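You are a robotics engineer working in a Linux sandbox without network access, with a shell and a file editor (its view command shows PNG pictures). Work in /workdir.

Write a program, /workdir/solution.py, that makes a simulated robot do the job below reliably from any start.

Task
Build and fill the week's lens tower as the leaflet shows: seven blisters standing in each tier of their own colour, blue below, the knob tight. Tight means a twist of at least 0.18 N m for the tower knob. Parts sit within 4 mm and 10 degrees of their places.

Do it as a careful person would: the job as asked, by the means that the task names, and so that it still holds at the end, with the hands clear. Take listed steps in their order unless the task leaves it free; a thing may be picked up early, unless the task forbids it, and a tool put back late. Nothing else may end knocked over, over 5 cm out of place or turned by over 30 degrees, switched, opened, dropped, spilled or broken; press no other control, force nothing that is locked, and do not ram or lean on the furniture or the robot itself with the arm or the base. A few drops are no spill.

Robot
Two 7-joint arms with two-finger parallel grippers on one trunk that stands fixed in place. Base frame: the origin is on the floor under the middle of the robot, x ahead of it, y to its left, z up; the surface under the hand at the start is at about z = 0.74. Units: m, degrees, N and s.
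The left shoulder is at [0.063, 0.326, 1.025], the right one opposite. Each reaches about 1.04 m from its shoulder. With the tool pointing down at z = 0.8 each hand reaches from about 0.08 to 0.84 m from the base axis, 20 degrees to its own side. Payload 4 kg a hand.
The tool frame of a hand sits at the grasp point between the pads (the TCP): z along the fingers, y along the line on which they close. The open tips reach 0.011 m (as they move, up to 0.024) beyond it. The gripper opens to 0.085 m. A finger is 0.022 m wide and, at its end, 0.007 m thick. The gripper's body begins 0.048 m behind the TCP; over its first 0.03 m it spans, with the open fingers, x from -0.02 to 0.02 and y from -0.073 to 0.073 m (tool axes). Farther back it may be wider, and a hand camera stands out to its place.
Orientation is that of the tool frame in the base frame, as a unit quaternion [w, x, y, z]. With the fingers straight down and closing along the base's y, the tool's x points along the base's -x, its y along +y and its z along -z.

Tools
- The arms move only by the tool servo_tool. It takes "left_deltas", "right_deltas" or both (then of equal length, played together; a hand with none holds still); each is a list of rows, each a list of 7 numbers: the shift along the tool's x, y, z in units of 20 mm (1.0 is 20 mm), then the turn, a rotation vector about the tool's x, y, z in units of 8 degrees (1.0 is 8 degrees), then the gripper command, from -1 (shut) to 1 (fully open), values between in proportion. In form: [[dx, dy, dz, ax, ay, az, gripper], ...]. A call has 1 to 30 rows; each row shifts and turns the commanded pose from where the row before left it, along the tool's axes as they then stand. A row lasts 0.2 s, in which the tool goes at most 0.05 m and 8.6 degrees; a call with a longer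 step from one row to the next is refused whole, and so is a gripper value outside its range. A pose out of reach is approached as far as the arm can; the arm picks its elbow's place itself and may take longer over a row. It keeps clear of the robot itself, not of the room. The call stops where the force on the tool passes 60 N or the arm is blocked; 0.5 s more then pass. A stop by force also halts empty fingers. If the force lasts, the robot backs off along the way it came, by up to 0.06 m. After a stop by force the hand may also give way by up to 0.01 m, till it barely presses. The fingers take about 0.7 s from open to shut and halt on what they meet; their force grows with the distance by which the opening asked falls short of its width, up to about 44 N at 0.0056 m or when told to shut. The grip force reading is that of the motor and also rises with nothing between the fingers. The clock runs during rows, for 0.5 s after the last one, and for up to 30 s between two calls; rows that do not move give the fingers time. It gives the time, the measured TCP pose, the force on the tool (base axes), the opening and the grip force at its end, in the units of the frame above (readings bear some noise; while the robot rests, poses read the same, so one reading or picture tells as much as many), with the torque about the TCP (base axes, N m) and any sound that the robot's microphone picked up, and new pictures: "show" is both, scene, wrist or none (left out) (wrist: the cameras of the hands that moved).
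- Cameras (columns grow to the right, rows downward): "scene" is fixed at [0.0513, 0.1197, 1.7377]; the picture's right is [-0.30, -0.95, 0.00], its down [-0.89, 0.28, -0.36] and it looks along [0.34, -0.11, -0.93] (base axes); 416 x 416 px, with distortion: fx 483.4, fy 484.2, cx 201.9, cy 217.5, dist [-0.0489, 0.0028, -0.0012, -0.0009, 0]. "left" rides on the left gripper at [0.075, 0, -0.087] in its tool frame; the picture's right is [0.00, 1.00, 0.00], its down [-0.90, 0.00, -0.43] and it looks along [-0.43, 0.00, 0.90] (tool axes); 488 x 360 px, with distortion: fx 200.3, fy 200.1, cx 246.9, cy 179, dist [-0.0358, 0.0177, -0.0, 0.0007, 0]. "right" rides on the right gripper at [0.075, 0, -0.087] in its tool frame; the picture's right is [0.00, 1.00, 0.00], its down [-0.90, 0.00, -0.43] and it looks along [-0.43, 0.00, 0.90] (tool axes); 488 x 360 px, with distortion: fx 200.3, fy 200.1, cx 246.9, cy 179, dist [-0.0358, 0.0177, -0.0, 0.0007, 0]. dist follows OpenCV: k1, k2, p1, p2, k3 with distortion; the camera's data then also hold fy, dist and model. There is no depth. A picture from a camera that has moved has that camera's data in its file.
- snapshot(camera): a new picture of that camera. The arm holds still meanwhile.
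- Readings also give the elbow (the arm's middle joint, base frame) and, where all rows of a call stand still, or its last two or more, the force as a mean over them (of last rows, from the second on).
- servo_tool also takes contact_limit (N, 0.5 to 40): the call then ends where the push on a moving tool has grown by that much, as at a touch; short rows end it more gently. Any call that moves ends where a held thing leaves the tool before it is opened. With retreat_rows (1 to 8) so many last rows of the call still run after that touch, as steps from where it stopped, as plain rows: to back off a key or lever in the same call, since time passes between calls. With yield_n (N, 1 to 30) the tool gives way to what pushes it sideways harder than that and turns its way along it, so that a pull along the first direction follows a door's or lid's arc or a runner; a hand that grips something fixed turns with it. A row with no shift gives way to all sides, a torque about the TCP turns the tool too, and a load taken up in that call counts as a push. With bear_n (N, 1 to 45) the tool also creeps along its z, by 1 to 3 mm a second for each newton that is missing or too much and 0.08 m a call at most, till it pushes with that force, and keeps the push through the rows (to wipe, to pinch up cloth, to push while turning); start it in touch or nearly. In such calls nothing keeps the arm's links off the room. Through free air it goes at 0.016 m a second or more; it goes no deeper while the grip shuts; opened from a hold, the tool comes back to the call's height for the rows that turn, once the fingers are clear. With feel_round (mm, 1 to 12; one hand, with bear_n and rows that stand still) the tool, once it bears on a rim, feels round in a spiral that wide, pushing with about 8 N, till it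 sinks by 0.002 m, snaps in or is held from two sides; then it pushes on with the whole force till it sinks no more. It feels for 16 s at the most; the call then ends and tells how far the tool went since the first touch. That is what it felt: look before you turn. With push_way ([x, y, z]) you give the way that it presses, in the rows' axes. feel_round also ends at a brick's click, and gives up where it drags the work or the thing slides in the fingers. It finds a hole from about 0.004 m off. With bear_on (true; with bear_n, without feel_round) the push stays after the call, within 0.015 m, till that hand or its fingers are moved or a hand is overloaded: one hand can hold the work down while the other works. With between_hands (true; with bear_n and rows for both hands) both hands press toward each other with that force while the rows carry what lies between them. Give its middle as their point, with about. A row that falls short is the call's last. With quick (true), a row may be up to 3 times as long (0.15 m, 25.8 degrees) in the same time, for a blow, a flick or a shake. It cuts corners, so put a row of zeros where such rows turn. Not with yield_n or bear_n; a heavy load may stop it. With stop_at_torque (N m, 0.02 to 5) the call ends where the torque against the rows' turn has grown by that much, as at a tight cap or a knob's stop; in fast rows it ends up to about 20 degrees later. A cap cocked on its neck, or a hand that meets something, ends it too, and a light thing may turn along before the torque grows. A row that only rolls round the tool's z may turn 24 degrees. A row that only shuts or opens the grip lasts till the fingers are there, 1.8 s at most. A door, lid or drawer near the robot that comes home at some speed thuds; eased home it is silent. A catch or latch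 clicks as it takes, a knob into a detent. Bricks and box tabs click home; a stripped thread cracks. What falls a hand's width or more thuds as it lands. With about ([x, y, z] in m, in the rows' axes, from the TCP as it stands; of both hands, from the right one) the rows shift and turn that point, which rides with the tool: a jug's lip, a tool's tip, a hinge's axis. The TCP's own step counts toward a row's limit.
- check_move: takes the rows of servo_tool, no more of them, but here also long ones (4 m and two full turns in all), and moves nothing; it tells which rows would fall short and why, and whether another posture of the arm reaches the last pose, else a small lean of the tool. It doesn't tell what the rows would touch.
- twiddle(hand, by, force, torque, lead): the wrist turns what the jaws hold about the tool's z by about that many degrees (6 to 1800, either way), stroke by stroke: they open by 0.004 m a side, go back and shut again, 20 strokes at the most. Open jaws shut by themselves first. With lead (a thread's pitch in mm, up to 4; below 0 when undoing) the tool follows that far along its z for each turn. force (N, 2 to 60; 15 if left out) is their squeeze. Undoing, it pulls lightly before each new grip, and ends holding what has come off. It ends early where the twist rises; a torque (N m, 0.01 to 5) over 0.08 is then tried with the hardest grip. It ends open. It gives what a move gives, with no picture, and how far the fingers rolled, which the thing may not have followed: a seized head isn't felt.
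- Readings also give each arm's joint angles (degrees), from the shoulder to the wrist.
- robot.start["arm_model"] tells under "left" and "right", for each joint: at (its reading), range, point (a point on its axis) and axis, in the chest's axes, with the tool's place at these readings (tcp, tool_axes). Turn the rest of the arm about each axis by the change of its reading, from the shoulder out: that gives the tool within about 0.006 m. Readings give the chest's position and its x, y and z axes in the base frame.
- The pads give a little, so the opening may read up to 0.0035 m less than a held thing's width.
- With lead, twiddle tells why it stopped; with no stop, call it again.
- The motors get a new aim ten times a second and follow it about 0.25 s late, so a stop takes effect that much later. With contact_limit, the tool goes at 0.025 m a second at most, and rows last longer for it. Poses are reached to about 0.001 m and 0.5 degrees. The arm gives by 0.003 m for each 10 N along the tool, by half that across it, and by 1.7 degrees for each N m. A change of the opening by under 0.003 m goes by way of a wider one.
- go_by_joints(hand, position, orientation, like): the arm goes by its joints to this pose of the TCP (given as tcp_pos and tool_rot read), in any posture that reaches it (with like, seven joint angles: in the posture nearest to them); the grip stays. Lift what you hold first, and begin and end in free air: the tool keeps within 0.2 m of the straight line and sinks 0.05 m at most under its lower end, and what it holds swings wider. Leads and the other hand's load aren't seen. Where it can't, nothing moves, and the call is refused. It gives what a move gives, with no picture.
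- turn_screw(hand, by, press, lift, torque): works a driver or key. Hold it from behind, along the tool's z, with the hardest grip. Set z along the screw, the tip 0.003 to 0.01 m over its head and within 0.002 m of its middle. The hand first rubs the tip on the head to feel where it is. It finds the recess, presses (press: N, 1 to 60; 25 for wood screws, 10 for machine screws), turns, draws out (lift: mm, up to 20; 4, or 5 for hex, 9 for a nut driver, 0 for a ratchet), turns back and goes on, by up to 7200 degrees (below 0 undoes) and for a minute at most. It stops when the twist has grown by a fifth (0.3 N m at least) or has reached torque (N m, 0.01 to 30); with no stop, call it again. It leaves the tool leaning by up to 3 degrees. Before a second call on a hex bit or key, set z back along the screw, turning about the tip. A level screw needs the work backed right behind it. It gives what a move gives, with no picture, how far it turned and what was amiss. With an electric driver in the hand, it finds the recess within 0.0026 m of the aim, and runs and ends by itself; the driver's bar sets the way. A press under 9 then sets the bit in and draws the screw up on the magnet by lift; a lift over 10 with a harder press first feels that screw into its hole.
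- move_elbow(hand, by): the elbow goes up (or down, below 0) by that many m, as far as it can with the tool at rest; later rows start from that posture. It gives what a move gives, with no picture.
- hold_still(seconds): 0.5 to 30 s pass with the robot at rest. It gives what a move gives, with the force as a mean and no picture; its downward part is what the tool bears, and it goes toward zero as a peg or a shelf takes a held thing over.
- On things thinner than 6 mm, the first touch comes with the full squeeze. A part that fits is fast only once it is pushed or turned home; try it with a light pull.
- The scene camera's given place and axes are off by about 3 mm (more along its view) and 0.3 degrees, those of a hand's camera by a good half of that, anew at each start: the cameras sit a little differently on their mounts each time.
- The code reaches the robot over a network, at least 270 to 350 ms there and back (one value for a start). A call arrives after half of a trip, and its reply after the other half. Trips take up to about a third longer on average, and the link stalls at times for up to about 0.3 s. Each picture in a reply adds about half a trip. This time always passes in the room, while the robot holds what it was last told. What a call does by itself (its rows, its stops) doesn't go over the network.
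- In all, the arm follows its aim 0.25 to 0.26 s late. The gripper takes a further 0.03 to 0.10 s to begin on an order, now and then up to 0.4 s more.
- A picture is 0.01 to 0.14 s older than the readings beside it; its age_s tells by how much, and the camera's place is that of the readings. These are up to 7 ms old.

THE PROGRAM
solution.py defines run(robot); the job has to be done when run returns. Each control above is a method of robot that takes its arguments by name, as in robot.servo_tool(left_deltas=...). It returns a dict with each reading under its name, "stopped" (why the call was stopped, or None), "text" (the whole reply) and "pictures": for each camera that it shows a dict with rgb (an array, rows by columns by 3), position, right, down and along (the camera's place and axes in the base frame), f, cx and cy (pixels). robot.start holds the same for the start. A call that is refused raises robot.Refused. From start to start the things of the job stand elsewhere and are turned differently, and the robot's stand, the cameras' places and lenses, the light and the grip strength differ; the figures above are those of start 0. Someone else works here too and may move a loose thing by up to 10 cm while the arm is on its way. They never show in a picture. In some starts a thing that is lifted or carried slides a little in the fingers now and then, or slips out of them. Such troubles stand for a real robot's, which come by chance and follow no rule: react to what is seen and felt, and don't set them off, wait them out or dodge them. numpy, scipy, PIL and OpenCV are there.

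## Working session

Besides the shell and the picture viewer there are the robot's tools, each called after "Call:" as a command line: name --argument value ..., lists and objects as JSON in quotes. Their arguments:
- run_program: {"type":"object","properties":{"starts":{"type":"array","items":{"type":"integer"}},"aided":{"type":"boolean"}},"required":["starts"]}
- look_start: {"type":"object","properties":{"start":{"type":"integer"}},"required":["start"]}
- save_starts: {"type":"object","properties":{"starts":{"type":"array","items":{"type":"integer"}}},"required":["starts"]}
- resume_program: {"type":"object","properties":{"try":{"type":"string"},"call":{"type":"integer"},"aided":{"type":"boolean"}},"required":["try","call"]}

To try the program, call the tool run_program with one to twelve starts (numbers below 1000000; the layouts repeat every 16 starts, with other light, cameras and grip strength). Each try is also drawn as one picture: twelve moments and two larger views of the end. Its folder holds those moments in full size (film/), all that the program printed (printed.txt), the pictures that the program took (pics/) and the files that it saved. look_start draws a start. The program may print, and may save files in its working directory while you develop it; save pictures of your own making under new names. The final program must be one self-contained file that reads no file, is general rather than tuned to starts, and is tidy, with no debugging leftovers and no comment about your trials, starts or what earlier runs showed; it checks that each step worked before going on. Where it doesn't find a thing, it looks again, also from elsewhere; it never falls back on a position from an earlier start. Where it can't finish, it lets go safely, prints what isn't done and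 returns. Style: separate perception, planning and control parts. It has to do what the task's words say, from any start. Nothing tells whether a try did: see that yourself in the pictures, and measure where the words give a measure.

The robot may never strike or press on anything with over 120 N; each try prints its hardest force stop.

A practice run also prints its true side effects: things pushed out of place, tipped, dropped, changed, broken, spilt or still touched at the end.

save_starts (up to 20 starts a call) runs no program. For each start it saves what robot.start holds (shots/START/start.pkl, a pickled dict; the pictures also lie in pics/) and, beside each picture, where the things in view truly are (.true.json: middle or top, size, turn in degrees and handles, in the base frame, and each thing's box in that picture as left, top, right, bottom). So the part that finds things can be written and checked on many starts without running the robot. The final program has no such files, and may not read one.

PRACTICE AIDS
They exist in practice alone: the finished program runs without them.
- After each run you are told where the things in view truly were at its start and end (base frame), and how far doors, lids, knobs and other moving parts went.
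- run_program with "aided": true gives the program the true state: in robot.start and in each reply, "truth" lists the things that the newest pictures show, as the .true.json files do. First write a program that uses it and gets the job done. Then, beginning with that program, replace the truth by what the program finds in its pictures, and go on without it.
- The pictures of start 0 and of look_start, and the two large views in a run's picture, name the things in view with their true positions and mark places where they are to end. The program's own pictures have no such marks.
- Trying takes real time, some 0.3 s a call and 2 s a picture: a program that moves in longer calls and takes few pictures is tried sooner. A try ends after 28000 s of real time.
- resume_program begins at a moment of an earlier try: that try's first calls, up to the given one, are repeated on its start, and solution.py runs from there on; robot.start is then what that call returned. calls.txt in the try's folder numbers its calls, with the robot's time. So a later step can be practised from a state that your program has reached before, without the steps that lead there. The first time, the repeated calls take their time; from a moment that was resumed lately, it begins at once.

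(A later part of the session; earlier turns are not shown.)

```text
truly, at the end (base frame, m): tower foot middle [0.471, 0.05, 0.829], turned -90.0 degrees; blue tier middle [0.496, 0.218, 0.765], turned -90.0 degrees; blue lens blister middle [0.376, 0.165, 0.775], turned 0.0 degrees; blue lens blister middle [0.376, 0.217, 0.775], turned 0.0 degrees; blue lens blister middle [0.376, 0.269, 0.775], turned 0.0 degrees; blue lens blister middle [0.376, 0.321, 0.775], turned 0.0 degrees; blue lens blister middle [0.296, 0.191, 0.775], turned 0.0 degrees; blue lens blister middle [0.296, 0.243, 0.775], turned 0.0 degrees; blue lens blister middle [0.296, 0.295, 0.775], turned 0.0 degrees; purple tier middle [0.496, -0.118, 0.765], turned -90.0 degrees; spacer ring middle [0.276, -0.282, 0.757], turned -147.0 degrees; purple lens blister middle [0.376, -0.065, 0.775], turned -180.0 degrees; purple lens blister middle [0.376, -0.117, 0.775], turned -180.0 degrees; purple lens blister middle [0.376, -0.169, 0.775], turned -180.0 degrees; purple lens blister middle [0.376, -0.221, 0.775], turned -180.0 degrees; purple lens blister middle [0.296, -0.091, 0.775], turned -180.0 degrees
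-13.8, 82.8, -140.4]
{'stopped': None, 'text': 'every row is in reach', 'every row is in reach': '', 'truth': [{'name': 'tower foot', 'centre': [0.471, 0.05, 0.829], 'size': [0.148, 0.148, 0.162], 'yaw': -90.0, 'tilt': 0, 'foot_top_z': [0.748, 0.91]}, {'name': 'blue tier', 'centre': [0.496, 0.218, 0.765], 'size': [0.118, 0.118, 0.034], 'yaw': -90.0, 'tilt': 0, 'foot_top_z': [0.748, 0.782]}, {'name': 'spacer ring', 'centre': [0.557, 0.332, 0.761], 'size': [0.031, 0.029, 0.026], 'yaw': -113.0, 'tilt': 0, 'foot_top_z': [0.748, 0.774]}, {'name': 'blue lens blister', 'centre': [0.376, 0.165, 0.775], 'size': [0.028, 0.008, 0.046], 'yaw': 0.0, 'tilt': 0, 'foot_top_z': [0.752, 0.798]}, {'name': 'blue lens blister', 'centre': [0.376, 0.217, 0.775], 'size': [0.028, 0.008, 0.046], 'yaw': 0.0, 'tilt': 0, 'foot_top_z': [0.752, 0.798]}, {'name': 'blue lens blister', 'centre': [0.376, 0.269, 0.775], 'size': [0.028, 0.008, 0.046], 'yaw': 0.0, 'tilt': 0, 'foot_top_z': [0.752, 0.798]}, {'name': 'blue lens blister', 'centre': [0.376, 0.321, 0.775], 'size': [0.028, 0.008, 0.046], 'yaw': 0.0, 'tilt': 0, 'foot_top_z': [0.752, 0.798]}, {'name': 'blue lens blister', 'centre': [0.296, 0.191, 0.775], 'size': [0.028, 0.008, 0.046], 'yaw': 0.0, 'tilt': 0, 'foot_top_z': [0.752, 0.798]}, {'name': 'blue lens blister', 'centre': [0.296, 0.243, 0.775], 'size': [0.028, 0.008, 0.046], 'yaw': 0.0, 'tilt': 0, 'foot_top_z': [0.752, 0.798]}, {'name': 'blue lens blister', 'centre': [0.296, 0.295, 0.775], 'size': [0.028, 0.008, 0.046], 'yaw': 0.0, 'tilt': 0, 'foot_top_z': [0.752, 0.798]}, {'name': 'purple tier', 'centre': [0.496, -0.118, 0.765], 'size': [0.118, 0.118, 0.034], 'yaw': -90.0, 'tilt': 0, 'foot_top_z': [0.748, 0.782]}, {'name': 'spacer ring', 'centre': [0.276, -0.282, 0.757], 'size': [0.031, 0.029,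 0.026], 'yaw': -147.0, 'tilt': 20, 'foot_top_z': [0.738, 0.777]}, {'name': 'purple lens blister', 'centre': [0.376, -0.065, 0.775], 'size': [0.028, 0.008, 0.046], 'yaw': -180.0, 'tilt': 0, 'foot_top_z': [0.752, 0.798]}, {'name': 'purple lens blister', 'centre': [0.376, -0.117, 0.775], 'size': [0.028, 0.008, 0.046], 'yaw': -180.0, 'tilt': 0, 'foot_top_z': [0.752, 0.798]}, {'name': 'purple lens blister', 'centre': [0.376, -0.169, 0.775], 'size': [0.028, 0.008, 0.046], 'yaw': -180.0, 'tilt': 0, 'foot_top_z': [0.752, 0.798]}, {'name': 'purple lens blister', 'centre': [0.376, -0.221, 0.775], 'size': [0.028, 0.008, 0.046], 'yaw': -180.0, 'tilt': 0, 'foot_top_z': [0.752, 0.798]}], 'pictures': {}}

start 5: the program ran to its end; ended at 118 s after 66 calls; force stops 0; side effects: none; picture: runs/006_start5/film.png
truly, at the start (base frame, m): tower foot middle [0.521, 0.0, 0.829], turned -90.0 degrees; blue tier middle [0.546, 0.168, 0.765], turned -90.0 degrees; spacer ring middle [0.51, 0.279, 0.761], turned -122.0 degrees; blue lens blister middle [0.426, 0.115, 0.775], turned 0.0 degrees; blue lens blister middle [0.426, 0.167, 0.775], turned 0.0 degrees; blue lens blister middle [0.426, 0.219, 0.775], turned 0.0 degrees; blue lens blister middle [0.426, 0.271, 0.775], turned 0.0 degrees; blue lens blister middle [0.346, 0.141, 0.775], turned 0.0 degrees; blue lens blister middle [0.346, 0.193, 0.775], turned 0.0 degrees; blue lens blister middle [0.346, 0.245, 0.775], turned 0.0 degrees; purple tier middle [0.548, -0.25, 0.765], turned -90.0 degrees; spacer ring middle [0.423, -0.35, 0.753], turned -97.0 degrees; purple lens blister middle [0.426, -0.115, 0.775], turned -180.0 degrees; purple lens blister middle [0.426, -0.167, 0.775], turned -180.0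 degrees; purple lens blister middle [0.426, -0.219, 0.775], turned -180.0 degrees; purple lens blister middle [0.426, -0.271, 0.775], turned -180.0 degrees
truly, at the end (base frame, m): tower foot middle [0.521, 0.0, 0.829], turned -90.0 degrees; blue tier middle [0.546, 0.168, 0.765], turned -90.0 degrees; spacer ring middle [0.51, 0.279, 0.761], turned -122.0 degrees; blue lens blister middle [0.426, 0.115, 0.775], turned 0.0 degrees; blue lens blister middle [0.426, 0.167, 0.775], turned 0.0 degrees; blue lens blister middle [0.426, 0.219, 0.775], turned 0.0 degrees; blue lens blister middle [0.426, 0.271, 0.775], turned 0.0 degrees; blue lens blister middle [0.346, 0.141, 0.775], turned 0.0 degrees; blue lens blister middle [0.346, 0.193, 0.775], turned 0.0 degrees; purple tier middle [0.548, -0.25, 0.765], turned -90.0 degrees; spacer ring middle [0.423, -0.35, 0.753], turned -97.0 degrees; purple lens blister middle [0.426, -0.115, 0.775], turned -180.0 degrees; purple lens blister middle [0.426, -0.167, 0.775], turned -180.0 degrees; purple lens blister middle [0.426, -0.219, 0.775], turned -180.0 degrees; purple lens blister middle [0.426, -0.271, 0.775], turned -180.0 degrees; purple lens blister middle [0.346, -0.141, 0.775], turned -180.0 degrees
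102.8, -15.5, 83.3, -138.5]
{'stopped': None, 'text': 'every row is in reach', 'every row is in reach': '', 'truth': [{'name': 'tower foot', 'centre': [0.521, 0.0, 0.829], 'size': [0.148, 0.148, 0.162], 'yaw': -90.0, 'tilt': 0, 'foot_top_z': [0.748, 0.91]}, {'name': 'blue tier', 'centre': [0.546, 0.168, 0.765], 'size': [0.118, 0.118, 0.034], 'yaw': -90.0, 'tilt': 0, 'foot_top_z': [0.748, 0.782]}, {'name': 'spacer ring', 'centre': [0.51, 0.279, 0.761], 'size': [0.031, 0.029, 0.026], 'yaw': -122.0, 'tilt': 0, 'foot_top_z': [0.748, 0.774]}, {'name': 'blue lens blister', 'centre': [0.426, 0.115, 0.775], 'size': [0.028, 0.008, 0.046], 'yaw': 0.0, 'tilt': 0, 'foot_top_z': [0.752, 0.798]}, {'name': 'blue lens blister', 'centre': [0.426, 0.167, 0.775], 'size': [0.028, 0.008, 0.046], 'yaw': 0.0, 'tilt': 0, 'foot_top_z': [0.752, 0.798]}, {'name': 'blue lens blister', 'centre': [0.426, 0.219, 0.775], 'size': [0.028, 0.008, 0.046], 'yaw': 0.0, 'tilt': 0, 'foot_top_z': [0.752, 0.798]}, {'name': 'blue lens blister', 'centre': [0.426, 0.271, 0.775], 'size': [0.028, 0.008, 0.046], 'yaw': 0.0, 'tilt': 0, 'foot_top_z': [0.752, 0.798]}, {'name': 'blue lens blister', 'centre': [0.346, 0.141, 0.775], 'size': [0.028, 0.008, 0.046], 'yaw': 0.0, 'tilt': 0, 'foot_top_z': [0.752, 0.798]}, {'name': 'blue lens blister', 'centre': [0.346, 0.193, 0.775], 'size': [0.028, 0.008, 0.046], 'yaw': 0.0, 'tilt': 0, 'foot_top_z': [0.752, 0.798]}, {'name': 'blue lens blister', 'centre': [0.346, 0.245, 0.775], 'size': [0.028, 0.008, 0.046], 'yaw': 0.0, 'tilt': 0, 'foot_top_z': [0.752, 0.798]}, {'name': 'purple tier', 'centre': [0.548, -0.25, 0.765], 'size': [0.118, 0.118, 0.034], 'yaw': -90.0, 'tilt': 0, 'foot_top_z': [0.748, 0.782]}, {'name': 'spacer ring', 'centre': [0.423, -0.35, 0.753], 'size': [0.031, 0.029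, 0.026], 'yaw': -97.0, 'tilt': 0, 'foot_top_z': [0.74, 0.766]}, {'name': 'purple lens blister', 'centre': [0.426, -0.115, 0.775], 'size': [0.028, 0.008, 0.046], 'yaw': -180.0, 'tilt': 0, 'foot_top_z': [0.752, 0.798]}, {'name': 'purple lens blister', 'centre': [0.426, -0.167, 0.775], 'size': [0.028, 0.008, 0.046], 'yaw': -180.0, 'tilt': 0, 'foot_top_z': [0.752, 0.798]}, {'name': 'purple lens blister', 'centre': [0.426, -0.219, 0.775], 'size': [0.028, 0.008, 0.046], 'yaw': -180.0, 'tilt': 0, 'foot_top_z': [0.752, 0.798]}, {'name': 'purple lens blister', 'centre': [0.426, -0.271, 0.775], 'size': [0.028, 0.008, 0.046], 'yaw': -180.0, 'tilt': 0, 'foot_top_z': [0.752, 0.798]}], 'pictures': {}}

start 7: the program ran to its end; ended at 121 s after 66 calls; force stops 0; side effects: none; picture: runs/006_start7/film.png
truly, at the start (base frame, m): tower foot middle [0.471, 0.05, 0.829], turned -90.0 degrees; blue tier middle [0.511, 0.227, 0.765], turned -70.0 degrees; spacer ring middle [0.484, 0.343, 0.761], turned 141.0 degrees; blue lens blister middle [0.376, 0.165, 0.775], turned 0.0 degrees; blue lens blister middle [0.376, 0.217, 0.775], turned 0.0 degrees; blue lens blister middle [0.376, 0.269, 0.775], turned 0.0 degrees; blue lens blister middle [0.376, 0.321, 0.775], turned 0.0 degrees; blue lens blister middle [0.296, 0.191, 0.775], turned 0.0 degrees; blue lens blister middle [0.296, 0.243, 0.775], turned 0.0 degrees; blue lens blister middle [0.296, 0.295, 0.775], turned 0.0 degrees; purple tier middle [0.496, -0.118, 0.765], turned -90.0 degrees; spacer ring middle [0.268, -0.282, 0.757], turned -19.0 degrees; purple lens blister middle [0.376, -0.065, 0.775], turned 180.0 degrees; purple lens blister middle [0.376, -0.117, 0.775], turned 180.0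 degrees; purple lens blister middle [0.376, -0.169, 0.775], turned 180.0 degrees; purple lens blister middle [0.376, -0.221, 0.775], turned 180.0 degrees
truly, at the end (base frame, m): tower foot middle [0.471, 0.05, 0.829], turned -90.0 degrees; blue tier middle [0.511, 0.227, 0.765], turned -70.0 degrees; spacer ring middle [0.484, 0.343, 0.761], turned 141.0 degrees; blue lens blister middle [0.376, 0.165, 0.775], turned 0.0 degrees; blue lens blister middle [0.376, 0.217, 0.775], turned 0.0 degrees; blue lens blister middle [0.376, 0.269, 0.775], turned 0.0 degrees; blue lens blister middle [0.376, 0.321, 0.775], turned 0.0 degrees; blue lens blister middle [0.296, 0.191, 0.775], turned 0.0 degrees; blue lens blister middle [0.296, 0.243, 0.775], turned 0.0 degrees; blue lens blister middle [0.296, 0.295, 0.775], turned 0.0 degrees; purple tier middle [0.496, -0.118, 0.765], turned -90.0 degrees; spacer ring middle [0.268, -0.282, 0.757], turned -19.0 degrees; purple lens blister middle [0.376, -0.065, 0.775], turned 180.0 degrees; purple lens blister middle [0.376, -0.117, 0.775], turned 180.0 degrees; purple lens blister middle [0.376, -0.169, 0.775], turned 180.0 degrees; purple lens blister middle [0.376, -0.221, 0.775], turned 180.0 degrees
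02.5, -13.5, 82.8, -140.8]
{'stopped': None, 'text': 'every row is in reach', 'every row is in reach': '', 'truth': [{'name': 'tower foot', 'centre': [0.471, 0.05, 0.829], 'size': [0.148, 0.148, 0.162], 'yaw': -90.0, 'tilt': 0, 'foot_top_z': [0.748, 0.91]}, {'name': 'blue tier', 'centre': [0.511, 0.227, 0.765], 'size': [0.118, 0.118, 0.034], 'yaw': -70.0, 'tilt': 0, 'foot_top_z': [0.748, 0.782]}, {'name': 'spacer ring', 'centre': [0.484, 0.343, 0.761], 'size': [0.031, 0.029, 0.026], 'yaw': 141.0, 'tilt': 0, 'foot_top_z': [0.748, 0.774]}, {'name': 'blue lens blister', 'centre': [0.376, 0.165, 0.775], 'size': [0.028, 0.008, 0.046], 'yaw': 0.0, 'tilt': 0, 'foot_top_z': [0.752, 0.798]}, {'name': 'blue lens blister', 'centre': [0.376, 0.217, 0.775], 'size': [0.028, 0.008, 0.046], 'yaw': 0.0, 'tilt': 0, 'foot_top_z': [0.752, 0.798]}, {'name': 'blue lens blister', 'centre': [0.376, 0.269, 0.775], 'size': [0.028, 0.008, 0.046], 'yaw': 0.0, 'tilt': 0, 'foot_top_z': [0.752, 0.798]}, {'name': 'blue lens blister', 'centre': [0.376, 0.321, 0.775], 'size': [0.028, 0.008, 0.046], 'yaw': 0.0, 'tilt': 0, 'foot_top_z': [0.752, 0.798]}, {'name': 'blue lens blister', 'centre': [0.296, 0.191, 0.775], 'size': [0.028, 0.008, 0.046], 'yaw': 0.0, 'tilt': 0, 'foot_top_z': [0.752, 0.798]}, {'name': 'blue lens blister', 'centre': [0.296, 0.243, 0.775], 'size': [0.028, 0.008, 0.046], 'yaw': 0.0, 'tilt': 0, 'foot_top_z': [0.752, 0.798]}, {'name': 'blue lens blister', 'centre': [0.296, 0.295, 0.775], 'size': [0.028, 0.008, 0.046], 'yaw': 0.0, 'tilt': 0, 'foot_top_z': [0.752, 0.798]}, {'name': 'purple tier', 'centre': [0.496, -0.118, 0.765], 'size': [0.118, 0.118, 0.034], 'yaw': -90.0, 'tilt': 0, 'foot_top_z': [0.748, 0.782]}, {'name': 'spacer ring', 'centre': [0.268, -0.282, 0.757], 'size': [0.031, 0.029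, 0.026], 'yaw': -19.0, 'tilt': 20, 'foot_top_z': [0.739, 0.776]}, {'name': 'purple lens blister', 'centre': [0.376, -0.065, 0.775], 'size': [0.028, 0.008, 0.046], 'yaw': 180.0, 'tilt': 0, 'foot_top_z': [0.752, 0.798]}, {'name': 'purple lens blister', 'centre': [0.376, -0.117, 0.775], 'size': [0.028, 0.008, 0.046], 'yaw': 180.0, 'tilt': 0, 'foot_top_z': [0.752, 0.798]}, {'name': 'purple lens blister', 'centre': [0.376, -0.169, 0.775], 'size': [0.028, 0.008, 0.046], 'yaw': 180.0, 'tilt': 0, 'foot_top_z': [0.752, 0.798]}, {'name': 'purple lens blister', 'centre': [0.376, -0.221, 0.775], 'size': [0.028, 0.008, 0.046], 'yaw': 180.0, 'tilt': 0, 'foot_top_z': [0.752, 0.798]}], 'pictures': {}}

start 8: the program ran to its end; ended at 116 s after 66 calls; force stops 0; side effects: none; picture: runs/006_start8/film.png
truly, at the start (base frame, m): tower foot middle [0.571, 0.05, 0.829], turned -90.0 degrees; blue tier middle [0.596, 0.218, 0.765], turned -90.0 degrees; spacer ring middle [0.683, 0.317, 0.757], turned 13.0 degrees; blue lens blister middle [0.476, 0.165, 0.775], turned 0.0 degrees; blue lens blister middle [0.476, 0.217, 0.775], turned 0.0 degrees; blue lens blister middle [0.476, 0.269, 0.775], turned 0.0 degrees; blue lens blister middle [0.476, 0.321, 0.775], turned 0.0 degrees; blue lens blister middle [0.396, 0.191, 0.775], turned 0.0 degrees; blue lens blister middle [0.396, 0.243, 0.775], turned 0.0 degrees; blue lens blister middle [0.396, 0.295, 0.775], turned 0.0 degrees; purple tier middle [0.596, -0.118, 0.765], turned -90.0 degrees; spacer ring middle [0.384, -0.243, 0.761], turned -178.0 degrees; purple lens blister middle [0.476, -0.065, 0.775], turned -180.0 degrees; purple lens blister middle [0.476, -0.117, 0.775], turned -180.0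 degrees; purple lens blister middle [0.476, -0.169, 0.775], turned -180.0 degrees; purple lens blister middle [0.476, -0.221, 0.775], turned -180.0 degrees
truly, at the end (base frame, m): tower foot middle [0.571, 0.05, 0.829], turned -90.0 degrees; blue tier middle [0.596, 0.218, 0.765], turned -90.0 degrees; blue lens blister middle [0.476, 0.165, 0.775], turned 0.0 degrees; blue lens blister middle [0.476, 0.217, 0.775], turned 0.0 degrees; blue lens blister middle [0.476, 0.269, 0.775], turned 0.0 degrees; blue lens blister middle [0.396, 0.191, 0.775], turned 0.0 degrees; blue lens blister middle [0.396, 0.243, 0.775], turned 0.0 degrees; blue lens blister middle [0.396, 0.295, 0.775], turned 0.0 degrees; purple tier middle [0.596, -0.118, 0.765], turned -90.0 degrees; spacer ring middle [0.384, -0.243, 0.761], turned -178.0 degrees; purple lens blister middle [0.476, -0.065, 0.775], turned -180.0 degrees; purple lens blister middle [0.476, -0.117, 0.775], turned -180.0 degrees; purple lens blister middle [0.476, -0.169, 0.775], turned -180.0 degrees; purple lens blister middle [0.476, -0.221, 0.775], turned -180.0 degrees; purple lens blister middle [0.396, -0.091, 0.775], turned -180.0 degrees; purple lens blister middle [0.396, -0.143, 0.775], turned -180.0 degrees
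, -13.2, 82.6, -141.5]
{'stopped': None, 'text': 'every row is in reach', 'every row is in reach': '', 'truth': [{'name': 'tower foot', 'centre': [0.571, 0.05, 0.829], 'size': [0.148, 0.148, 0.162], 'yaw': -90.0, 'tilt': 0, 'foot_top_z': [0.748, 0.91]}, {'name': 'blue tier', 'centre': [0.596, 0.218, 0.765], 'size': [0.118, 0.118, 0.034], 'yaw': -90.0, 'tilt': 0, 'foot_top_z': [0.748, 0.782]}, {'name': 'spacer ring', 'centre': [0.683, 0.317, 0.757], 'size': [0.031, 0.029, 0.026], 'yaw': 13.0, 'tilt': 20, 'foot_top_z': [0.739, 0.776]}, {'name': 'blue lens blister', 'centre': [0.476, 0.165, 0.775], 'size': [0.028, 0.008, 0.046], 'yaw': 0.0, 'tilt': 0, 'foot_top_z': [0.752, 0.798]}, {'name': 'blue lens blister', 'centre': [0.476, 0.217, 0.775], 'size': [0.028, 0.008, 0.046], 'yaw': 0.0, 'tilt': 0, 'foot_top_z': [0.752, 0.798]}, {'name': 'blue lens blister', 'centre': [0.476, 0.269, 0.775], 'size': [0.028, 0.008, 0.046], 'yaw': 0.0, 'tilt': 0, 'foot_top_z': [0.752, 0.798]}, {'name': 'blue lens blister', 'centre': [0.476, 0.321, 0.775], 'size': [0.028, 0.008, 0.046], 'yaw': 0.0, 'tilt': 0, 'foot_top_z': [0.752, 0.798]}, {'name': 'blue lens blister', 'centre': [0.396, 0.191, 0.775], 'size': [0.028, 0.008, 0.046], 'yaw': 0.0, 'tilt': 0, 'foot_top_z': [0.752, 0.798]}, {'name': 'blue lens blister', 'centre': [0.396, 0.243, 0.775], 'size': [0.028, 0.008, 0.046], 'yaw': 0.0, 'tilt': 0, 'foot_top_z': [0.752, 0.798]}, {'name': 'blue lens blister', 'centre': [0.396, 0.295, 0.775], 'size': [0.028, 0.008, 0.046], 'yaw': 0.0, 'tilt': 0, 'foot_top_z': [0.752, 0.798]}, {'name': 'purple tier', 'centre': [0.596, -0.118, 0.765], 'size': [0.118, 0.118, 0.034], 'yaw': -90.0, 'tilt': 0, 'foot_top_z': [0.748, 0.782]}, {'name': 'spacer ring', 'centre': [0.384, -0.243, 0.761], 'size': [0.031, 0.029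, 0.026], 'yaw': -178.0, 'tilt': 0, 'foot_top_z': [0.748, 0.774]}, {'name': 'purple lens blister', 'centre': [0.476, -0.065, 0.775], 'size': [0.028, 0.008, 0.046], 'yaw': -180.0, 'tilt': 0, 'foot_top_z': [0.752, 0.798]}, {'name': 'purple lens blister', 'centre': [0.476, -0.117, 0.775], 'size': [0.028, 0.008, 0.046], 'yaw': -180.0, 'tilt': 0, 'foot_top_z': [0.752, 0.798]}, {'name': 'purple lens blister', 'centre': [0.476, -0.169, 0.775], 'size': [0.028, 0.008, 0.046], 'yaw': -180.0, 'tilt': 0, 'foot_top_z': [0.752, 0.798]}, {'name': 'purple lens blister', 'centre': [0.476, -0.221, 0.775], 'size': [0.028, 0.008, 0.046], 'yaw': -180.0, 'tilt': 0, 'foot_top_z': [0.752, 0.798]}], 'pictures': {}}

start 9: the program ran to its end; ended at 115 s after 66 calls; force stops 0; side effects: none; picture: runs/006_start9/film.png
truly, at the start (base frame, m): tower foot middle [0.456, -0.038, 0.829], turned 2.0 degrees; blue tier middle [0.496, 0.118, 0.765], turned -90.0 degrees; spacer ring middle [0.579, 0.23, 0.759], turned 125.0 degrees; blue lens blister middle [0.376, 0.065, 0.775], turned 0.0 degrees; blue lens blister middle [0.376, 0.117, 0.775], turned 0.0 degrees; blue lens blister middle [0.376, 0.169, 0.775], turned 0.0 degrees; blue lens blister middle [0.376, 0.221, 0.775], turned 0.0 degrees; blue lens blister middle [0.296, 0.091, 0.775], turned 0.0 degrees; blue lens blister middle [0.296, 0.143, 0.775], turned 0.0 degrees; blue lens blister middle [0.296, 0.195, 0.775], turned 0.0 degrees; purple tier middle [0.496, -0.218, 0.765], turned -90.0 degrees; spacer ring middle [0.403, -0.426, 0.753], turned -75.0 degrees; purple lens blister middle [0.376, -0.165, 0.775], turned -180.0 degrees; purple lens blister middle [0.376, -0.217, 0.775], turned -180.0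 degrees; purple lens blister middle [0.376, -0.269, 0.775], turned -180.0 degrees; purple lens blister middle [0.376, -0.321, 0.775], turned -180.0 degrees
truly, at the end (base frame, m): tower foot middle [0.456, -0.038, 0.829], turned 2.0 degrees; blue tier middle [0.513, 0.093, 0.765], turned -90.0 degrees; spacer ring middle [0.579, 0.23, 0.759], turned 125.0 degrees; blue lens blister middle [0.376, 0.065, 0.775], turned 0.0 degrees; blue lens blister middle [0.376, 0.117, 0.775], turned 0.0 degrees; blue lens blister middle [0.376, 0.169, 0.775], turned 0.0 degrees; blue lens blister middle [0.376, 0.221, 0.775], turned 0.0 degrees; blue lens blister middle [0.296, 0.091, 0.775], turned 0.0 degrees; blue lens blister middle [0.296, 0.143, 0.775], turned 0.0 degrees; blue lens blister middle [0.296, 0.195, 0.775], turned 0.0 degrees; purple tier middle [0.496, -0.218, 0.765], turned -90.0 degrees; spacer ring middle [0.403, -0.426, 0.753], turned -75.0 degrees; purple lens blister middle [0.376, -0.165, 0.775], turned -180.0 degrees; purple lens blister middle [0.376, -0.217, 0.775], turned -180.0 degrees; purple lens blister middle [0.376, -0.269, 0.775], turned -180.0 degrees; purple lens blister middle [0.376, -0.321, 0.775], turned -180.0 degrees
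2.8, -14.0, 82.6, -140.1]
{'stopped': None, 'text': 'every row is in reach', 'every row is in reach': '', 'truth': [{'name': 'tower foot', 'centre': [0.456, -0.038, 0.829], 'size': [0.148, 0.148, 0.162], 'yaw': 2.0, 'tilt': 0, 'foot_top_z': [0.748, 0.91]}, {'name': 'blue tier', 'centre': [0.513, 0.093, 0.765], 'size': [0.118, 0.118, 0.034], 'yaw': -90.0, 'tilt': 0, 'foot_top_z': [0.748, 0.782]}, {'name': 'spacer ring', 'centre': [0.579, 0.23, 0.759], 'size': [0.031, 0.029, 0.026], 'yaw': 125.0, 'tilt': 29, 'foot_top_z': [0.737, 0.78]}, {'name': 'blue lens blister', 'centre': [0.376, 0.065, 0.775], 'size': [0.028, 0.008, 0.046], 'yaw': 0.0, 'tilt': 0, 'foot_top_z': [0.752, 0.798]}, {'name': 'blue lens blister', 'centre': [0.376, 0.117, 0.775], 'size': [0.028, 0.008, 0.046], 'yaw': 0.0, 'tilt': 0, 'foot_top_z': [0.752, 0.798]}, {'name': 'blue lens blister', 'centre': [0.376, 0.169, 0.775], 'size': [0.028, 0.008, 0.046], 'yaw': 0.0, 'tilt': 0, 'foot_top_z': [0.752, 0.798]}, {'name': 'blue lens blister', 'centre': [0.376, 0.221, 0.775], 'size': [0.028, 0.008, 0.046], 'yaw': 0.0, 'tilt': 0, 'foot_top_z': [0.752, 0.798]}, {'name': 'blue lens blister', 'centre': [0.296, 0.091, 0.775], 'size': [0.028, 0.008, 0.046], 'yaw': 0.0, 'tilt': 0, 'foot_top_z': [0.752, 0.798]}, {'name': 'blue lens blister', 'centre': [0.296, 0.143, 0.775], 'size': [0.028, 0.008, 0.046], 'yaw': 0.0, 'tilt': 0, 'foot_top_z': [0.752, 0.798]}, {'name': 'blue lens blister', 'centre': [0.296, 0.195, 0.775], 'size': [0.028, 0.008, 0.046], 'yaw': 0.0, 'tilt': 0, 'foot_top_z': [0.752, 0.798]}, {'name': 'purple tier', 'centre': [0.496, -0.218, 0.765], 'size': [0.118, 0.118, 0.034], 'yaw': -90.0, 'tilt': 0, 'foot_top_z': [0.748, 0.782]}, {'name': 'spacer ring', 'centre': [0.403, -0.426, 0.753], 'size': [0.031, 0.029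, 0.026], 'yaw': -75.0, 'tilt': 0, 'foot_top_z': [0.74, 0.766]}, {'name': 'purple lens blister', 'centre': [0.376, -0.165, 0.775], 'size': [0.028, 0.008, 0.046], 'yaw': -180.0, 'tilt': 0, 'foot_top_z': [0.752, 0.798]}, {'name': 'purple lens blister', 'centre': [0.376, -0.217, 0.775], 'size': [0.028, 0.008, 0.046], 'yaw': -180.0, 'tilt': 0, 'foot_top_z': [0.752, 0.798]}, {'name': 'purple lens blister', 'centre': [0.376, -0.269, 0.775], 'size': [0.028, 0.008, 0.046], 'yaw': -180.0, 'tilt': 0, 'foot_top_z': [0.752, 0.798]}, {'name': 'purple lens blister', 'centre': [0.376, -0.321, 0.775], 'size': [0.028, 0.008, 0.046], 'yaw': -180.0, 'tilt': 0, 'foot_top_z': [0.752, 0.798]}], 'pictures': {}}

start 11: the program ran to its end; ended at 129 s after 66 calls; force stops 0; side effects: none; picture: runs/006_start11/film.png
truly, at the start (base frame, m): tower foot middle [0.594, -0.054, 0.829], turned 13.0 degrees; blue tier middle [0.596, 0.118, 0.765], turned -90.0 degrees; spacer ring middle [0.656, 0.216, 0.761], turned -172.0 degrees; blue lens blister middle [0.476, 0.065, 0.775], turned 0.0 degrees; blue lens blister middle [0.476, 0.117, 0.775], turned 0.0 degrees; blue lens blister middle [0.476, 0.169, 0.775], turned 0.0 degrees; blue lens blister middle [0.476, 0.221, 0.775], turned 0.0 degrees; blue lens blister middle [0.396, 0.091, 0.775], turned 0.0 degrees; blue lens blister middle [0.396, 0.143, 0.775], turned 0.0 degrees; blue lens blister middle [0.396, 0.195, 0.775], turned 0.0 degrees; purple tier middle [0.685, -0.375, 0.763], turned -156.0 degrees; spacer ring middle [0.384, -0.408, 0.753], turned -123.0 degrees; purple lens blister middle [0.476, -0.165, 0.775], turned -180.0 degrees; purple lens blister middle [0.476, -0.217, 0.775], turned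 -180.0 degrees; purple lens blister middle [0.476, -0.269, 0.775], turned -180.0 degrees; purple lens blister middle [0.476, -0.321, 0.775], turned -180.0 degrees
truly, at the end (base frame, m): tower foot middle [0.594, -0.054, 0.829], turned 13.0 degrees; blue tier middle [0.596, 0.118, 0.765], turned -90.0 degrees; spacer ring middle [0.656, 0.216, 0.761], turned -172.0 degrees; blue lens blister middle [0.476, 0.065, 0.775], turned 0.0 degrees; blue lens blister middle [0.476, 0.117, 0.775], turned 0.0 degrees; blue lens blister middle [0.476, 0.169, 0.775], turned 0.0 degrees; blue lens blister middle [0.476, 0.221, 0.775], turned 0.0 degrees; blue lens blister middle [0.396, 0.091, 0.775], turned 0.0 degrees; blue lens blister middle [0.396, 0.143, 0.775], turned 0.0 degrees; blue lens blister middle [0.396, 0.195, 0.775], turned 0.0 degrees; purple tier middle [0.685, -0.375, 0.763], turned -156.0 degrees; spacer ring middle [0.384, -0.408, 0.753], turned -123.0 degrees; purple lens blister middle [0.476, -0.165, 0.775], turned -180.0 degrees; purple lens blister middle [0.476, -0.217, 0.775], turned -180.0 degrees; purple lens blister middle [0.476, -0.269, 0.775], turned -180.0 degrees; purple lens blister middle [0.476, -0.321, 0.775], turned -180.0 degrees
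0.3, -169.8]
{'stopped': None, 'text': 'every row is in reach', 'every row is in reach': '', 'truth': [{'name': 'tower foot', 'centre': [0.594, -0.054, 0.829], 'size': [0.148, 0.148, 0.162], 'yaw': 13.0, 'tilt': 0, 'foot_top_z': [0.748, 0.91]}, {'name': 'blue tier', 'centre': [0.596, 0.118, 0.765], 'size': [0.118, 0.118, 0.034], 'yaw': -90.0, 'tilt': 0, 'foot_top_z': [0.748, 0.782]}, {'name': 'blue lens blister', 'centre': [0.476, 0.065, 0.775], 'size': [0.028, 0.008, 0.046], 'yaw': 0.0, 'tilt': 0, 'foot_top_z': [0.752, 0.798]}, {'name': 'blue lens blister', 'centre': [0.476, 0.117, 0.775], 'size': [0.028, 0.008, 0.046], 'yaw': 0.0, 'tilt': 0, 'foot_top_z': [0.752, 0.798]}, {'name': 'blue lens blister', 'centre': [0.476, 0.169, 0.775], 'size': [0.028, 0.008, 0.046], 'yaw': 0.0, 'tilt': 0, 'foot_top_z': [0.752, 0.798]}, {'name': 'blue lens blister', 'centre': [0.476, 0.221, 0.775], 'size': [0.028, 0.008, 0.046], 'yaw': 0.0, 'tilt': 0, 'foot_top_z': [0.752, 0.798]}, {'name': 'blue lens blister', 'centre': [0.396, 0.091, 0.775], 'size': [0.028, 0.008, 0.046], 'yaw': 0.0, 'tilt': 0, 'foot_top_z': [0.752, 0.798]}, {'name': 'blue lens blister', 'centre': [0.396, 0.143, 0.775], 'size': [0.028, 0.008, 0.046], 'yaw': 0.0, 'tilt': 0, 'foot_top_z': [0.752, 0.798]}, {'name': 'blue lens blister', 'centre': [0.396, 0.195, 0.775], 'size': [0.028, 0.008, 0.046], 'yaw': 0.0, 'tilt': 0, 'foot_top_z': [0.752, 0.798]}, {'name': 'purple tier', 'centre': [0.685, -0.375, 0.763], 'size': [0.118, 0.118, 0.034], 'yaw': -156.0, 'tilt': 6, 'foot_top_z': [0.737, 0.79]}, {'name': 'spacer ring', 'centre': [0.384, -0.408, 0.753], 'size': [0.031, 0.029, 0.026], 'yaw': -123.0, 'tilt': 0, 'foot_top_z': [0.74, 0.766]}, {'name': 'purple lens blister', 'centre': [0.476, -0.165, 0.775], 'size': [0.028, 0.008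, 0.046], 'yaw': -180.0, 'tilt': 0, 'foot_top_z': [0.752, 0.798]}, {'name': 'purple lens blister', 'centre': [0.476, -0.217, 0.775], 'size': [0.028, 0.008, 0.046], 'yaw': -180.0, 'tilt': 0, 'foot_top_z': [0.752, 0.798]}, {'name': 'purple lens blister', 'centre': [0.476, -0.269, 0.775], 'size': [0.028, 0.008, 0.046], 'yaw': -180.0, 'tilt': 0, 'foot_top_z': [0.752, 0.798]}, {'name': 'purple lens blister', 'centre': [0.476, -0.321, 0.775], 'size': [0.028, 0.008, 0.046], 'yaw': -180.0, 'tilt': 0, 'foot_top_z': [0.752, 0.798]}, {'name': 'purple lens blister', 'centre': [0.396, -0.191, 0.775], 'size': [0.028, 0.008, 0.046], 'yaw': -180.0, 'tilt': 0, 'foot_top_z': [0.752, 0.798]}], 'pictures': {}}

start 12: the program ran to its end; ended at 120 s after 66 calls; force stops 0; side effects: none; picture: runs/006_start12/film.png
truly, at the start (base frame, m): tower foot middle [0.521, 0.05, 0.829], turned -90.0 degrees; blue tier middle [0.555, 0.216, 0.765], turned -63.0 degrees; spacer ring middle [0.305, 0.331, 0.761], turned 99.0 degrees; blue lens blister middle [0.426, 0.165, 0.775], turned 0.0 degrees; blue lens blister middle [0.426, 0.217, 0.775], turned 0.0 degrees; blue lens blister middle [0.426, 0.269, 0.775], turned 0.0 degrees; blue lens blister middle [0.426, 0.321, 0.775], turned 0.0 degrees; blue lens blister middle [0.346, 0.191, 0.775], turned 0.0 degrees; blue lens blister middle [0.346, 0.243, 0.775], turned 0.0 degrees; blue lens blister middle [0.346, 0.295, 0.775], turned 0.0 degrees; purple tier middle [0.546, -0.118, 0.765], turned -90.0 degrees; spacer ring middle [0.301, -0.219, 0.761], turned -166.0 degrees; purple lens blister middle [0.426, -0.065, 0.775], turned -180.0 degrees; purple lens blister middle [0.426, -0.117, 0.775], turned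 -180.0 degrees; purple lens blister middle [0.426, -0.169, 0.775], turned -180.0 degrees; purple lens blister middle [0.426, -0.221, 0.775], turned -180.0 degrees
truly, at the end (base frame, m): tower foot middle [0.521, 0.05, 0.829], turned -90.0 degrees; blue tier middle [0.555, 0.216, 0.765], turned -63.0 degrees; spacer ring middle [0.305, 0.331, 0.761], turned 99.0 degrees; blue lens blister middle [0.426, 0.165, 0.775], turned 0.0 degrees; blue lens blister middle [0.426, 0.217, 0.775], turned 0.0 degrees; blue lens blister middle [0.426, 0.269, 0.775], turned 0.0 degrees; blue lens blister middle [0.426, 0.321, 0.775], turned 0.0 degrees; blue lens blister middle [0.346, 0.191, 0.775], turned 0.0 degrees; blue lens blister middle [0.346, 0.243, 0.775], turned 0.0 degrees; blue lens blister middle [0.346, 0.295, 0.775], turned 0.0 degrees; purple tier middle [0.546, -0.118, 0.765], turned -90.0 degrees; spacer ring middle [0.301, -0.219, 0.761], turned -166.0 degrees; purple lens blister middle [0.426, -0.065, 0.775], turned -180.0 degrees; purple lens blister middle [0.426, -0.117, 0.775], turned -180.0 degrees; purple lens blister middle [0.426, -0.169, 0.775], turned -180.0 degrees; purple lens blister middle [0.426, -0.221, 0.775], turned -180.0 degrees
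3, -12.0, 82.5, -142.6]
{'stopped': None, 'text': 'every row is in reach', 'every row is in reach': '', 'truth': [{'name': 'tower foot', 'centre': [0.521, 0.05, 0.829], 'size': [0.148, 0.148, 0.162], 'yaw': -90.0, 'tilt': 0, 'foot_top_z': [0.748, 0.91]}, {'name': 'blue tier', 'centre': [0.555, 0.216, 0.765], 'size': [0.118, 0.118, 0.034], 'yaw': -63.0, 'tilt': 0, 'foot_top_z': [0.748, 0.782]}, {'name': 'spacer ring', 'centre': [0.305, 0.331, 0.761], 'size': [0.031, 0.029, 0.026], 'yaw': 99.0, 'tilt': 0, 'foot_top_z': [0.748, 0.774]}, {'name': 'blue lens blister', 'centre': [0.426, 0.165, 0.775], 'size': [0.028, 0.008, 0.046], 'yaw': 0.0, 'tilt': 0, 'foot_top_z': [0.752, 0.798]}, {'name': 'blue lens blister', 'centre': [0.426, 0.217, 0.775], 'size': [0.028, 0.008, 0.046], 'yaw': 0.0, 'tilt': 0, 'foot_top_z': [0.752, 0.798]}, {'name': 'blue lens blister', 'centre': [0.426, 0.269, 0.775], 'size': [0.028, 0.008, 0.046], 'yaw': 0.0, 'tilt': 0, 'foot_top_z': [0.752, 0.798]}, {'name': 'blue lens blister', 'centre': [0.426, 0.321, 0.775], 'size': [0.028, 0.008, 0.046], 'yaw': 0.0, 'tilt': 0, 'foot_top_z': [0.752, 0.798]}, {'name': 'blue lens blister', 'centre': [0.346, 0.191, 0.775], 'size': [0.028, 0.008, 0.046], 'yaw': 0.0, 'tilt': 0, 'foot_top_z': [0.752, 0.798]}, {'name': 'blue lens blister', 'centre': [0.346, 0.243, 0.775], 'size': [0.028, 0.008, 0.046], 'yaw': 0.0, 'tilt': 0, 'foot_top_z': [0.752, 0.798]}, {'name': 'blue lens blister', 'centre': [0.346, 0.295, 0.775], 'size': [0.028, 0.008, 0.046], 'yaw': 0.0, 'tilt': 0, 'foot_top_z': [0.752, 0.798]}, {'name': 'purple tier', 'centre': [0.546, -0.118, 0.765], 'size': [0.118, 0.118, 0.034], 'yaw': -90.0, 'tilt': 0, 'foot_top_z': [0.748, 0.782]}, {'name': 'spacer ring', 'centre': [0.301, -0.219, 0.761], 'size': [0.031, 0.029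, 0.026], 'yaw': -166.0, 'tilt': 0, 'foot_top_z': [0.748, 0.774]}, {'name': 'purple lens blister', 'centre': [0.426, -0.065, 0.775], 'size': [0.028, 0.008, 0.046], 'yaw': -180.0, 'tilt': 0, 'foot_top_z': [0.752, 0.798]}, {'name': 'purple lens blister', 'centre': [0.426, -0.117, 0.775], 'size': [0.028, 0.008, 0.046], 'yaw': -180.0, 'tilt': 0, 'foot_top_z': [0.752, 0.798]}, {'name': 'purple lens blister', 'centre': [0.426, -0.169, 0.775], 'size': [0.028, 0.008, 0.046], 'yaw': -180.0, 'tilt': 0, 'foot_top_z': [0.752, 0.798]}, {'name': 'purple lens blister', 'centre': [0.426, -0.221, 0.775], 'size': [0.028, 0.008, 0.046], 'yaw': -180.0, 'tilt': 0, 'foot_top_z': [0.752, 0.798]}], 'pictures': {}}

start 14: the program ran to its end; ended at 123 s after 66 calls; force stops 0; side effects: none; picture: runs/006_start14/film.png
truly, at the start (base frame, m): tower foot middle [0.521, 0.05, 0.829], turned -90.0 degrees; blue tier middle [0.569, 0.204, 0.765], turned -8.0 degrees; spacer ring middle [0.7, 0.309, 0.753], turned -74.0 degrees; blue lens blister middle [0.426, 0.165, 0.775], turned 0.0 degrees; blue lens blister middle [0.426, 0.217, 0.775], turned 0.0 degrees; blue lens blister middle [0.426, 0.269, 0.775], turned 0.0 degrees; blue lens blister middle [0.426, 0.321, 0.775], turned 0.0 degrees; blue lens blister middle [0.346, 0.191, 0.775], turned 0.0 degrees; blue lens blister middle [0.346, 0.243, 0.775], turned 0.0 degrees; blue lens blister middle [0.346, 0.295, 0.775], turned 0.0 degrees; purple tier middle [0.546, -0.118, 0.765], turned -90.0 degrees; spacer ring middle [0.707, -0.266, 0.753], turned 95.0 degrees; purple lens blister middle [0.426, -0.065, 0.775], turned -180.0 degrees; purple lens blister middle [0.426, -0.117, 0.775], turned -180.0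 degrees; purple lens blister middle [0.426, -0.169, 0.775], turned -180.0 degrees; purple lens blister middle [0.426, -0.221, 0.775], turned -180.0 degrees
truly, at the end (base frame, m): tower foot middle [0.521, 0.05, 0.829], turned -90.0 degrees; blue tier middle [0.569, 0.204, 0.765], turned -8.0 degrees; spacer ring middle [0.7, 0.309, 0.753], turned -74.0 degrees; blue lens blister middle [0.426, 0.165, 0.775], turned 0.0 degrees; blue lens blister middle [0.426, 0.217, 0.775], turned 0.0 degrees; blue lens blister middle [0.426, 0.269, 0.775], turned 0.0 degrees; blue lens blister middle [0.426, 0.321, 0.775], turned 0.0 degrees; blue lens blister middle [0.346, 0.191, 0.775], turned 0.0 degrees; blue lens blister middle [0.346, 0.243, 0.775], turned 0.0 degrees; blue lens blister middle [0.346, 0.295, 0.775], turned 0.0 degrees; purple tier middle [0.546, -0.118, 0.765], turned -90.0 degrees; spacer ring middle [0.707, -0.266, 0.753], turned 95.0 degrees; purple lens blister middle [0.426, -0.065, 0.775], turned -180.0 degrees; purple lens blister middle [0.426, -0.117, 0.775], turned -180.0 degrees; purple lens blister middle [0.426, -0.169, 0.775], turned -180.0 degrees; purple lens blister middle [0.426, -0.221, 0.775], turned -180.0 degrees
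, 103.0, -34.1, 99.1, -108.6]
{'stopped': None, 'text': 'every row is in reach', 'every row is in reach': '', 'truth': [{'name': 'tower foot', 'centre': [0.521, 0.05, 0.829], 'size': [0.148, 0.148, 0.162], 'yaw': -90.0, 'tilt': 0, 'foot_top_z': [0.748, 0.91]}, {'name': 'blue tier', 'centre': [0.569, 0.204, 0.765], 'size': [0.118, 0.118, 0.034], 'yaw': -8.0, 'tilt': 0, 'foot_top_z': [0.748, 0.782]}, {'name': 'spacer ring', 'centre': [0.7, 0.309, 0.753], 'size': [0.031, 0.029, 0.026], 'yaw': -74.0, 'tilt': 0, 'foot_top_z': [0.74, 0.766]}, {'name': 'blue lens blister', 'centre': [0.426, 0.165, 0.775], 'size': [0.028, 0.008, 0.046], 'yaw': 0.0, 'tilt': 0, 'foot_top_z': [0.752, 0.798]}, {'name': 'blue lens blister', 'centre': [0.426, 0.217, 0.775], 'size': [0.028, 0.008, 0.046], 'yaw': 0.0, 'tilt': 0, 'foot_top_z': [0.752, 0.798]}, {'name': 'blue lens blister', 'centre': [0.426, 0.269, 0.775], 'size': [0.028, 0.008, 0.046], 'yaw': 0.0, 'tilt': 0, 'foot_top_z': [0.752, 0.798]}, {'name': 'blue lens blister', 'centre': [0.426, 0.321, 0.775], 'size': [0.028, 0.008, 0.046], 'yaw': 0.0, 'tilt': 0, 'foot_top_z': [0.752, 0.798]}, {'name': 'blue lens blister', 'centre': [0.346, 0.191, 0.775], 'size': [0.028, 0.008, 0.046], 'yaw': 0.0, 'tilt': 0, 'foot_top_z': [0.752, 0.798]}, {'name': 'blue lens blister', 'centre': [0.346, 0.243, 0.775], 'size': [0.028, 0.008, 0.046], 'yaw': 0.0, 'tilt': 0, 'foot_top_z': [0.752, 0.798]}, {'name': 'blue lens blister', 'centre': [0.346, 0.295, 0.775], 'size': [0.028, 0.008, 0.046], 'yaw': 0.0, 'tilt': 0, 'foot_top_z': [0.752, 0.798]}, {'name': 'purple tier', 'centre': [0.546, -0.118, 0.765], 'size': [0.118, 0.118, 0.034], 'yaw': -90.0, 'tilt': 0, 'foot_top_z': [0.748, 0.782]}, {'name': 'spacer ring', 'centre': [0.707, -0.266, 0.753], 'size': [0.031, 0.029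, 0.026], 'yaw': 95.0, 'tilt': 0, 'foot_top_z': [0.74, 0.766]}, {'name': 'purple lens blister', 'centre': [0.426, -0.065, 0.775], 'size': [0.028, 0.008, 0.046], 'yaw': -180.0, 'tilt': 0, 'foot_top_z': [0.752, 0.798]}, {'name': 'purple lens blister', 'centre': [0.426, -0.117, 0.775], 'size': [0.028, 0.008, 0.046], 'yaw': -180.0, 'tilt': 0, 'foot_top_z': [0.752, 0.798]}, {'name': 'purple lens blister', 'centre': [0.426, -0.169, 0.775], 'size': [0.028, 0.008, 0.046], 'yaw': -180.0, 'tilt': 0, 'foot_top_z': [0.752, 0.798]}, {'name': 'purple lens blister', 'centre': [0.426, -0.221, 0.775], 'size': [0.028, 0.008, 0.046], 'yaw': -180.0, 'tilt': 0, 'foot_top_z': [0.752, 0.798]}], 'pictures': {}}

start 17: the program ran to its end; ended at 116 s after 66 calls; force stops 0; side effects: none; picture: runs/006_start17/film.png
truly, at the start (base frame, m): tower foot middle [0.471, 0.05, 0.829], turned -90.0 degrees; blue tier middle [0.496, 0.218, 0.765], turned -90.0 degrees; spacer ring middle [0.531, 0.33, 0.761], turned -90.0 degrees; blue lens blister middle [0.376, 0.165, 0.775], turned 0.0 degrees; blue lens blister middle [0.376, 0.217, 0.775], turned 0.0 degrees; blue lens blister middle [0.376, 0.269, 0.775], turned 0.0 degrees; blue lens blister middle [0.376, 0.321, 0.775], turned 0.0 degrees; blue lens blister middle [0.296, 0.191, 0.775], turned 0.0 degrees; blue lens blister middle [0.296, 0.243, 0.775], turned 0.0 degrees; blue lens blister middle [0.296, 0.295, 0.775], turned 0.0 degrees; purple tier middle [0.474, -0.131, 0.765], turned -95.0 degrees; spacer ring middle [0.473, -0.261, 0.761], turned -20.0 degrees; purple lens blister middle [0.376, -0.065, 0.775], turned -180.0 degrees; purple lens blister middle [0.376, -0.117, 0.775], turned -180.0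 degrees; purple lens blister middle [0.376, -0.169, 0.775], turned -180.0 degrees; purple lens blister middle [0.376, -0.221, 0.775], turned -180.0 degrees
truly, at the end (base frame, m): tower foot middle [0.471, 0.05, 0.829], turned -90.0 degrees; blue tier middle [0.496, 0.218, 0.765], turned -90.0 degrees; spacer ring middle [0.531, 0.33, 0.761], turned -90.0 degrees; blue lens blister middle [0.376, 0.165, 0.775], turned 0.0 degrees; blue lens blister middle [0.376, 0.217, 0.775], turned 0.0 degrees; blue lens blister middle [0.376, 0.269, 0.775], turned 0.0 degrees; blue lens blister middle [0.376, 0.321, 0.775], turned 0.0 degrees; blue lens blister middle [0.296, 0.191, 0.775], turned 0.0 degrees; blue lens blister middle [0.296, 0.243, 0.775], turned 0.0 degrees; blue lens blister middle [0.296, 0.295, 0.775], turned 0.0 degrees; purple tier middle [0.474, -0.131, 0.765], turned -95.0 degrees; spacer ring middle [0.473, -0.261, 0.761], turned -20.0 degrees; purple lens blister middle [0.376, -0.065, 0.775], turned -180.0 degrees; purple lens blister middle [0.376, -0.117, 0.775], turned -180.0 degrees; purple lens blister middle [0.376, -0.169, 0.775], turned -180.0 degrees; purple lens blister middle [0.376, -0.221, 0.775], turned -180.0 degrees
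.8, -19.7, 85.5, -132.2]
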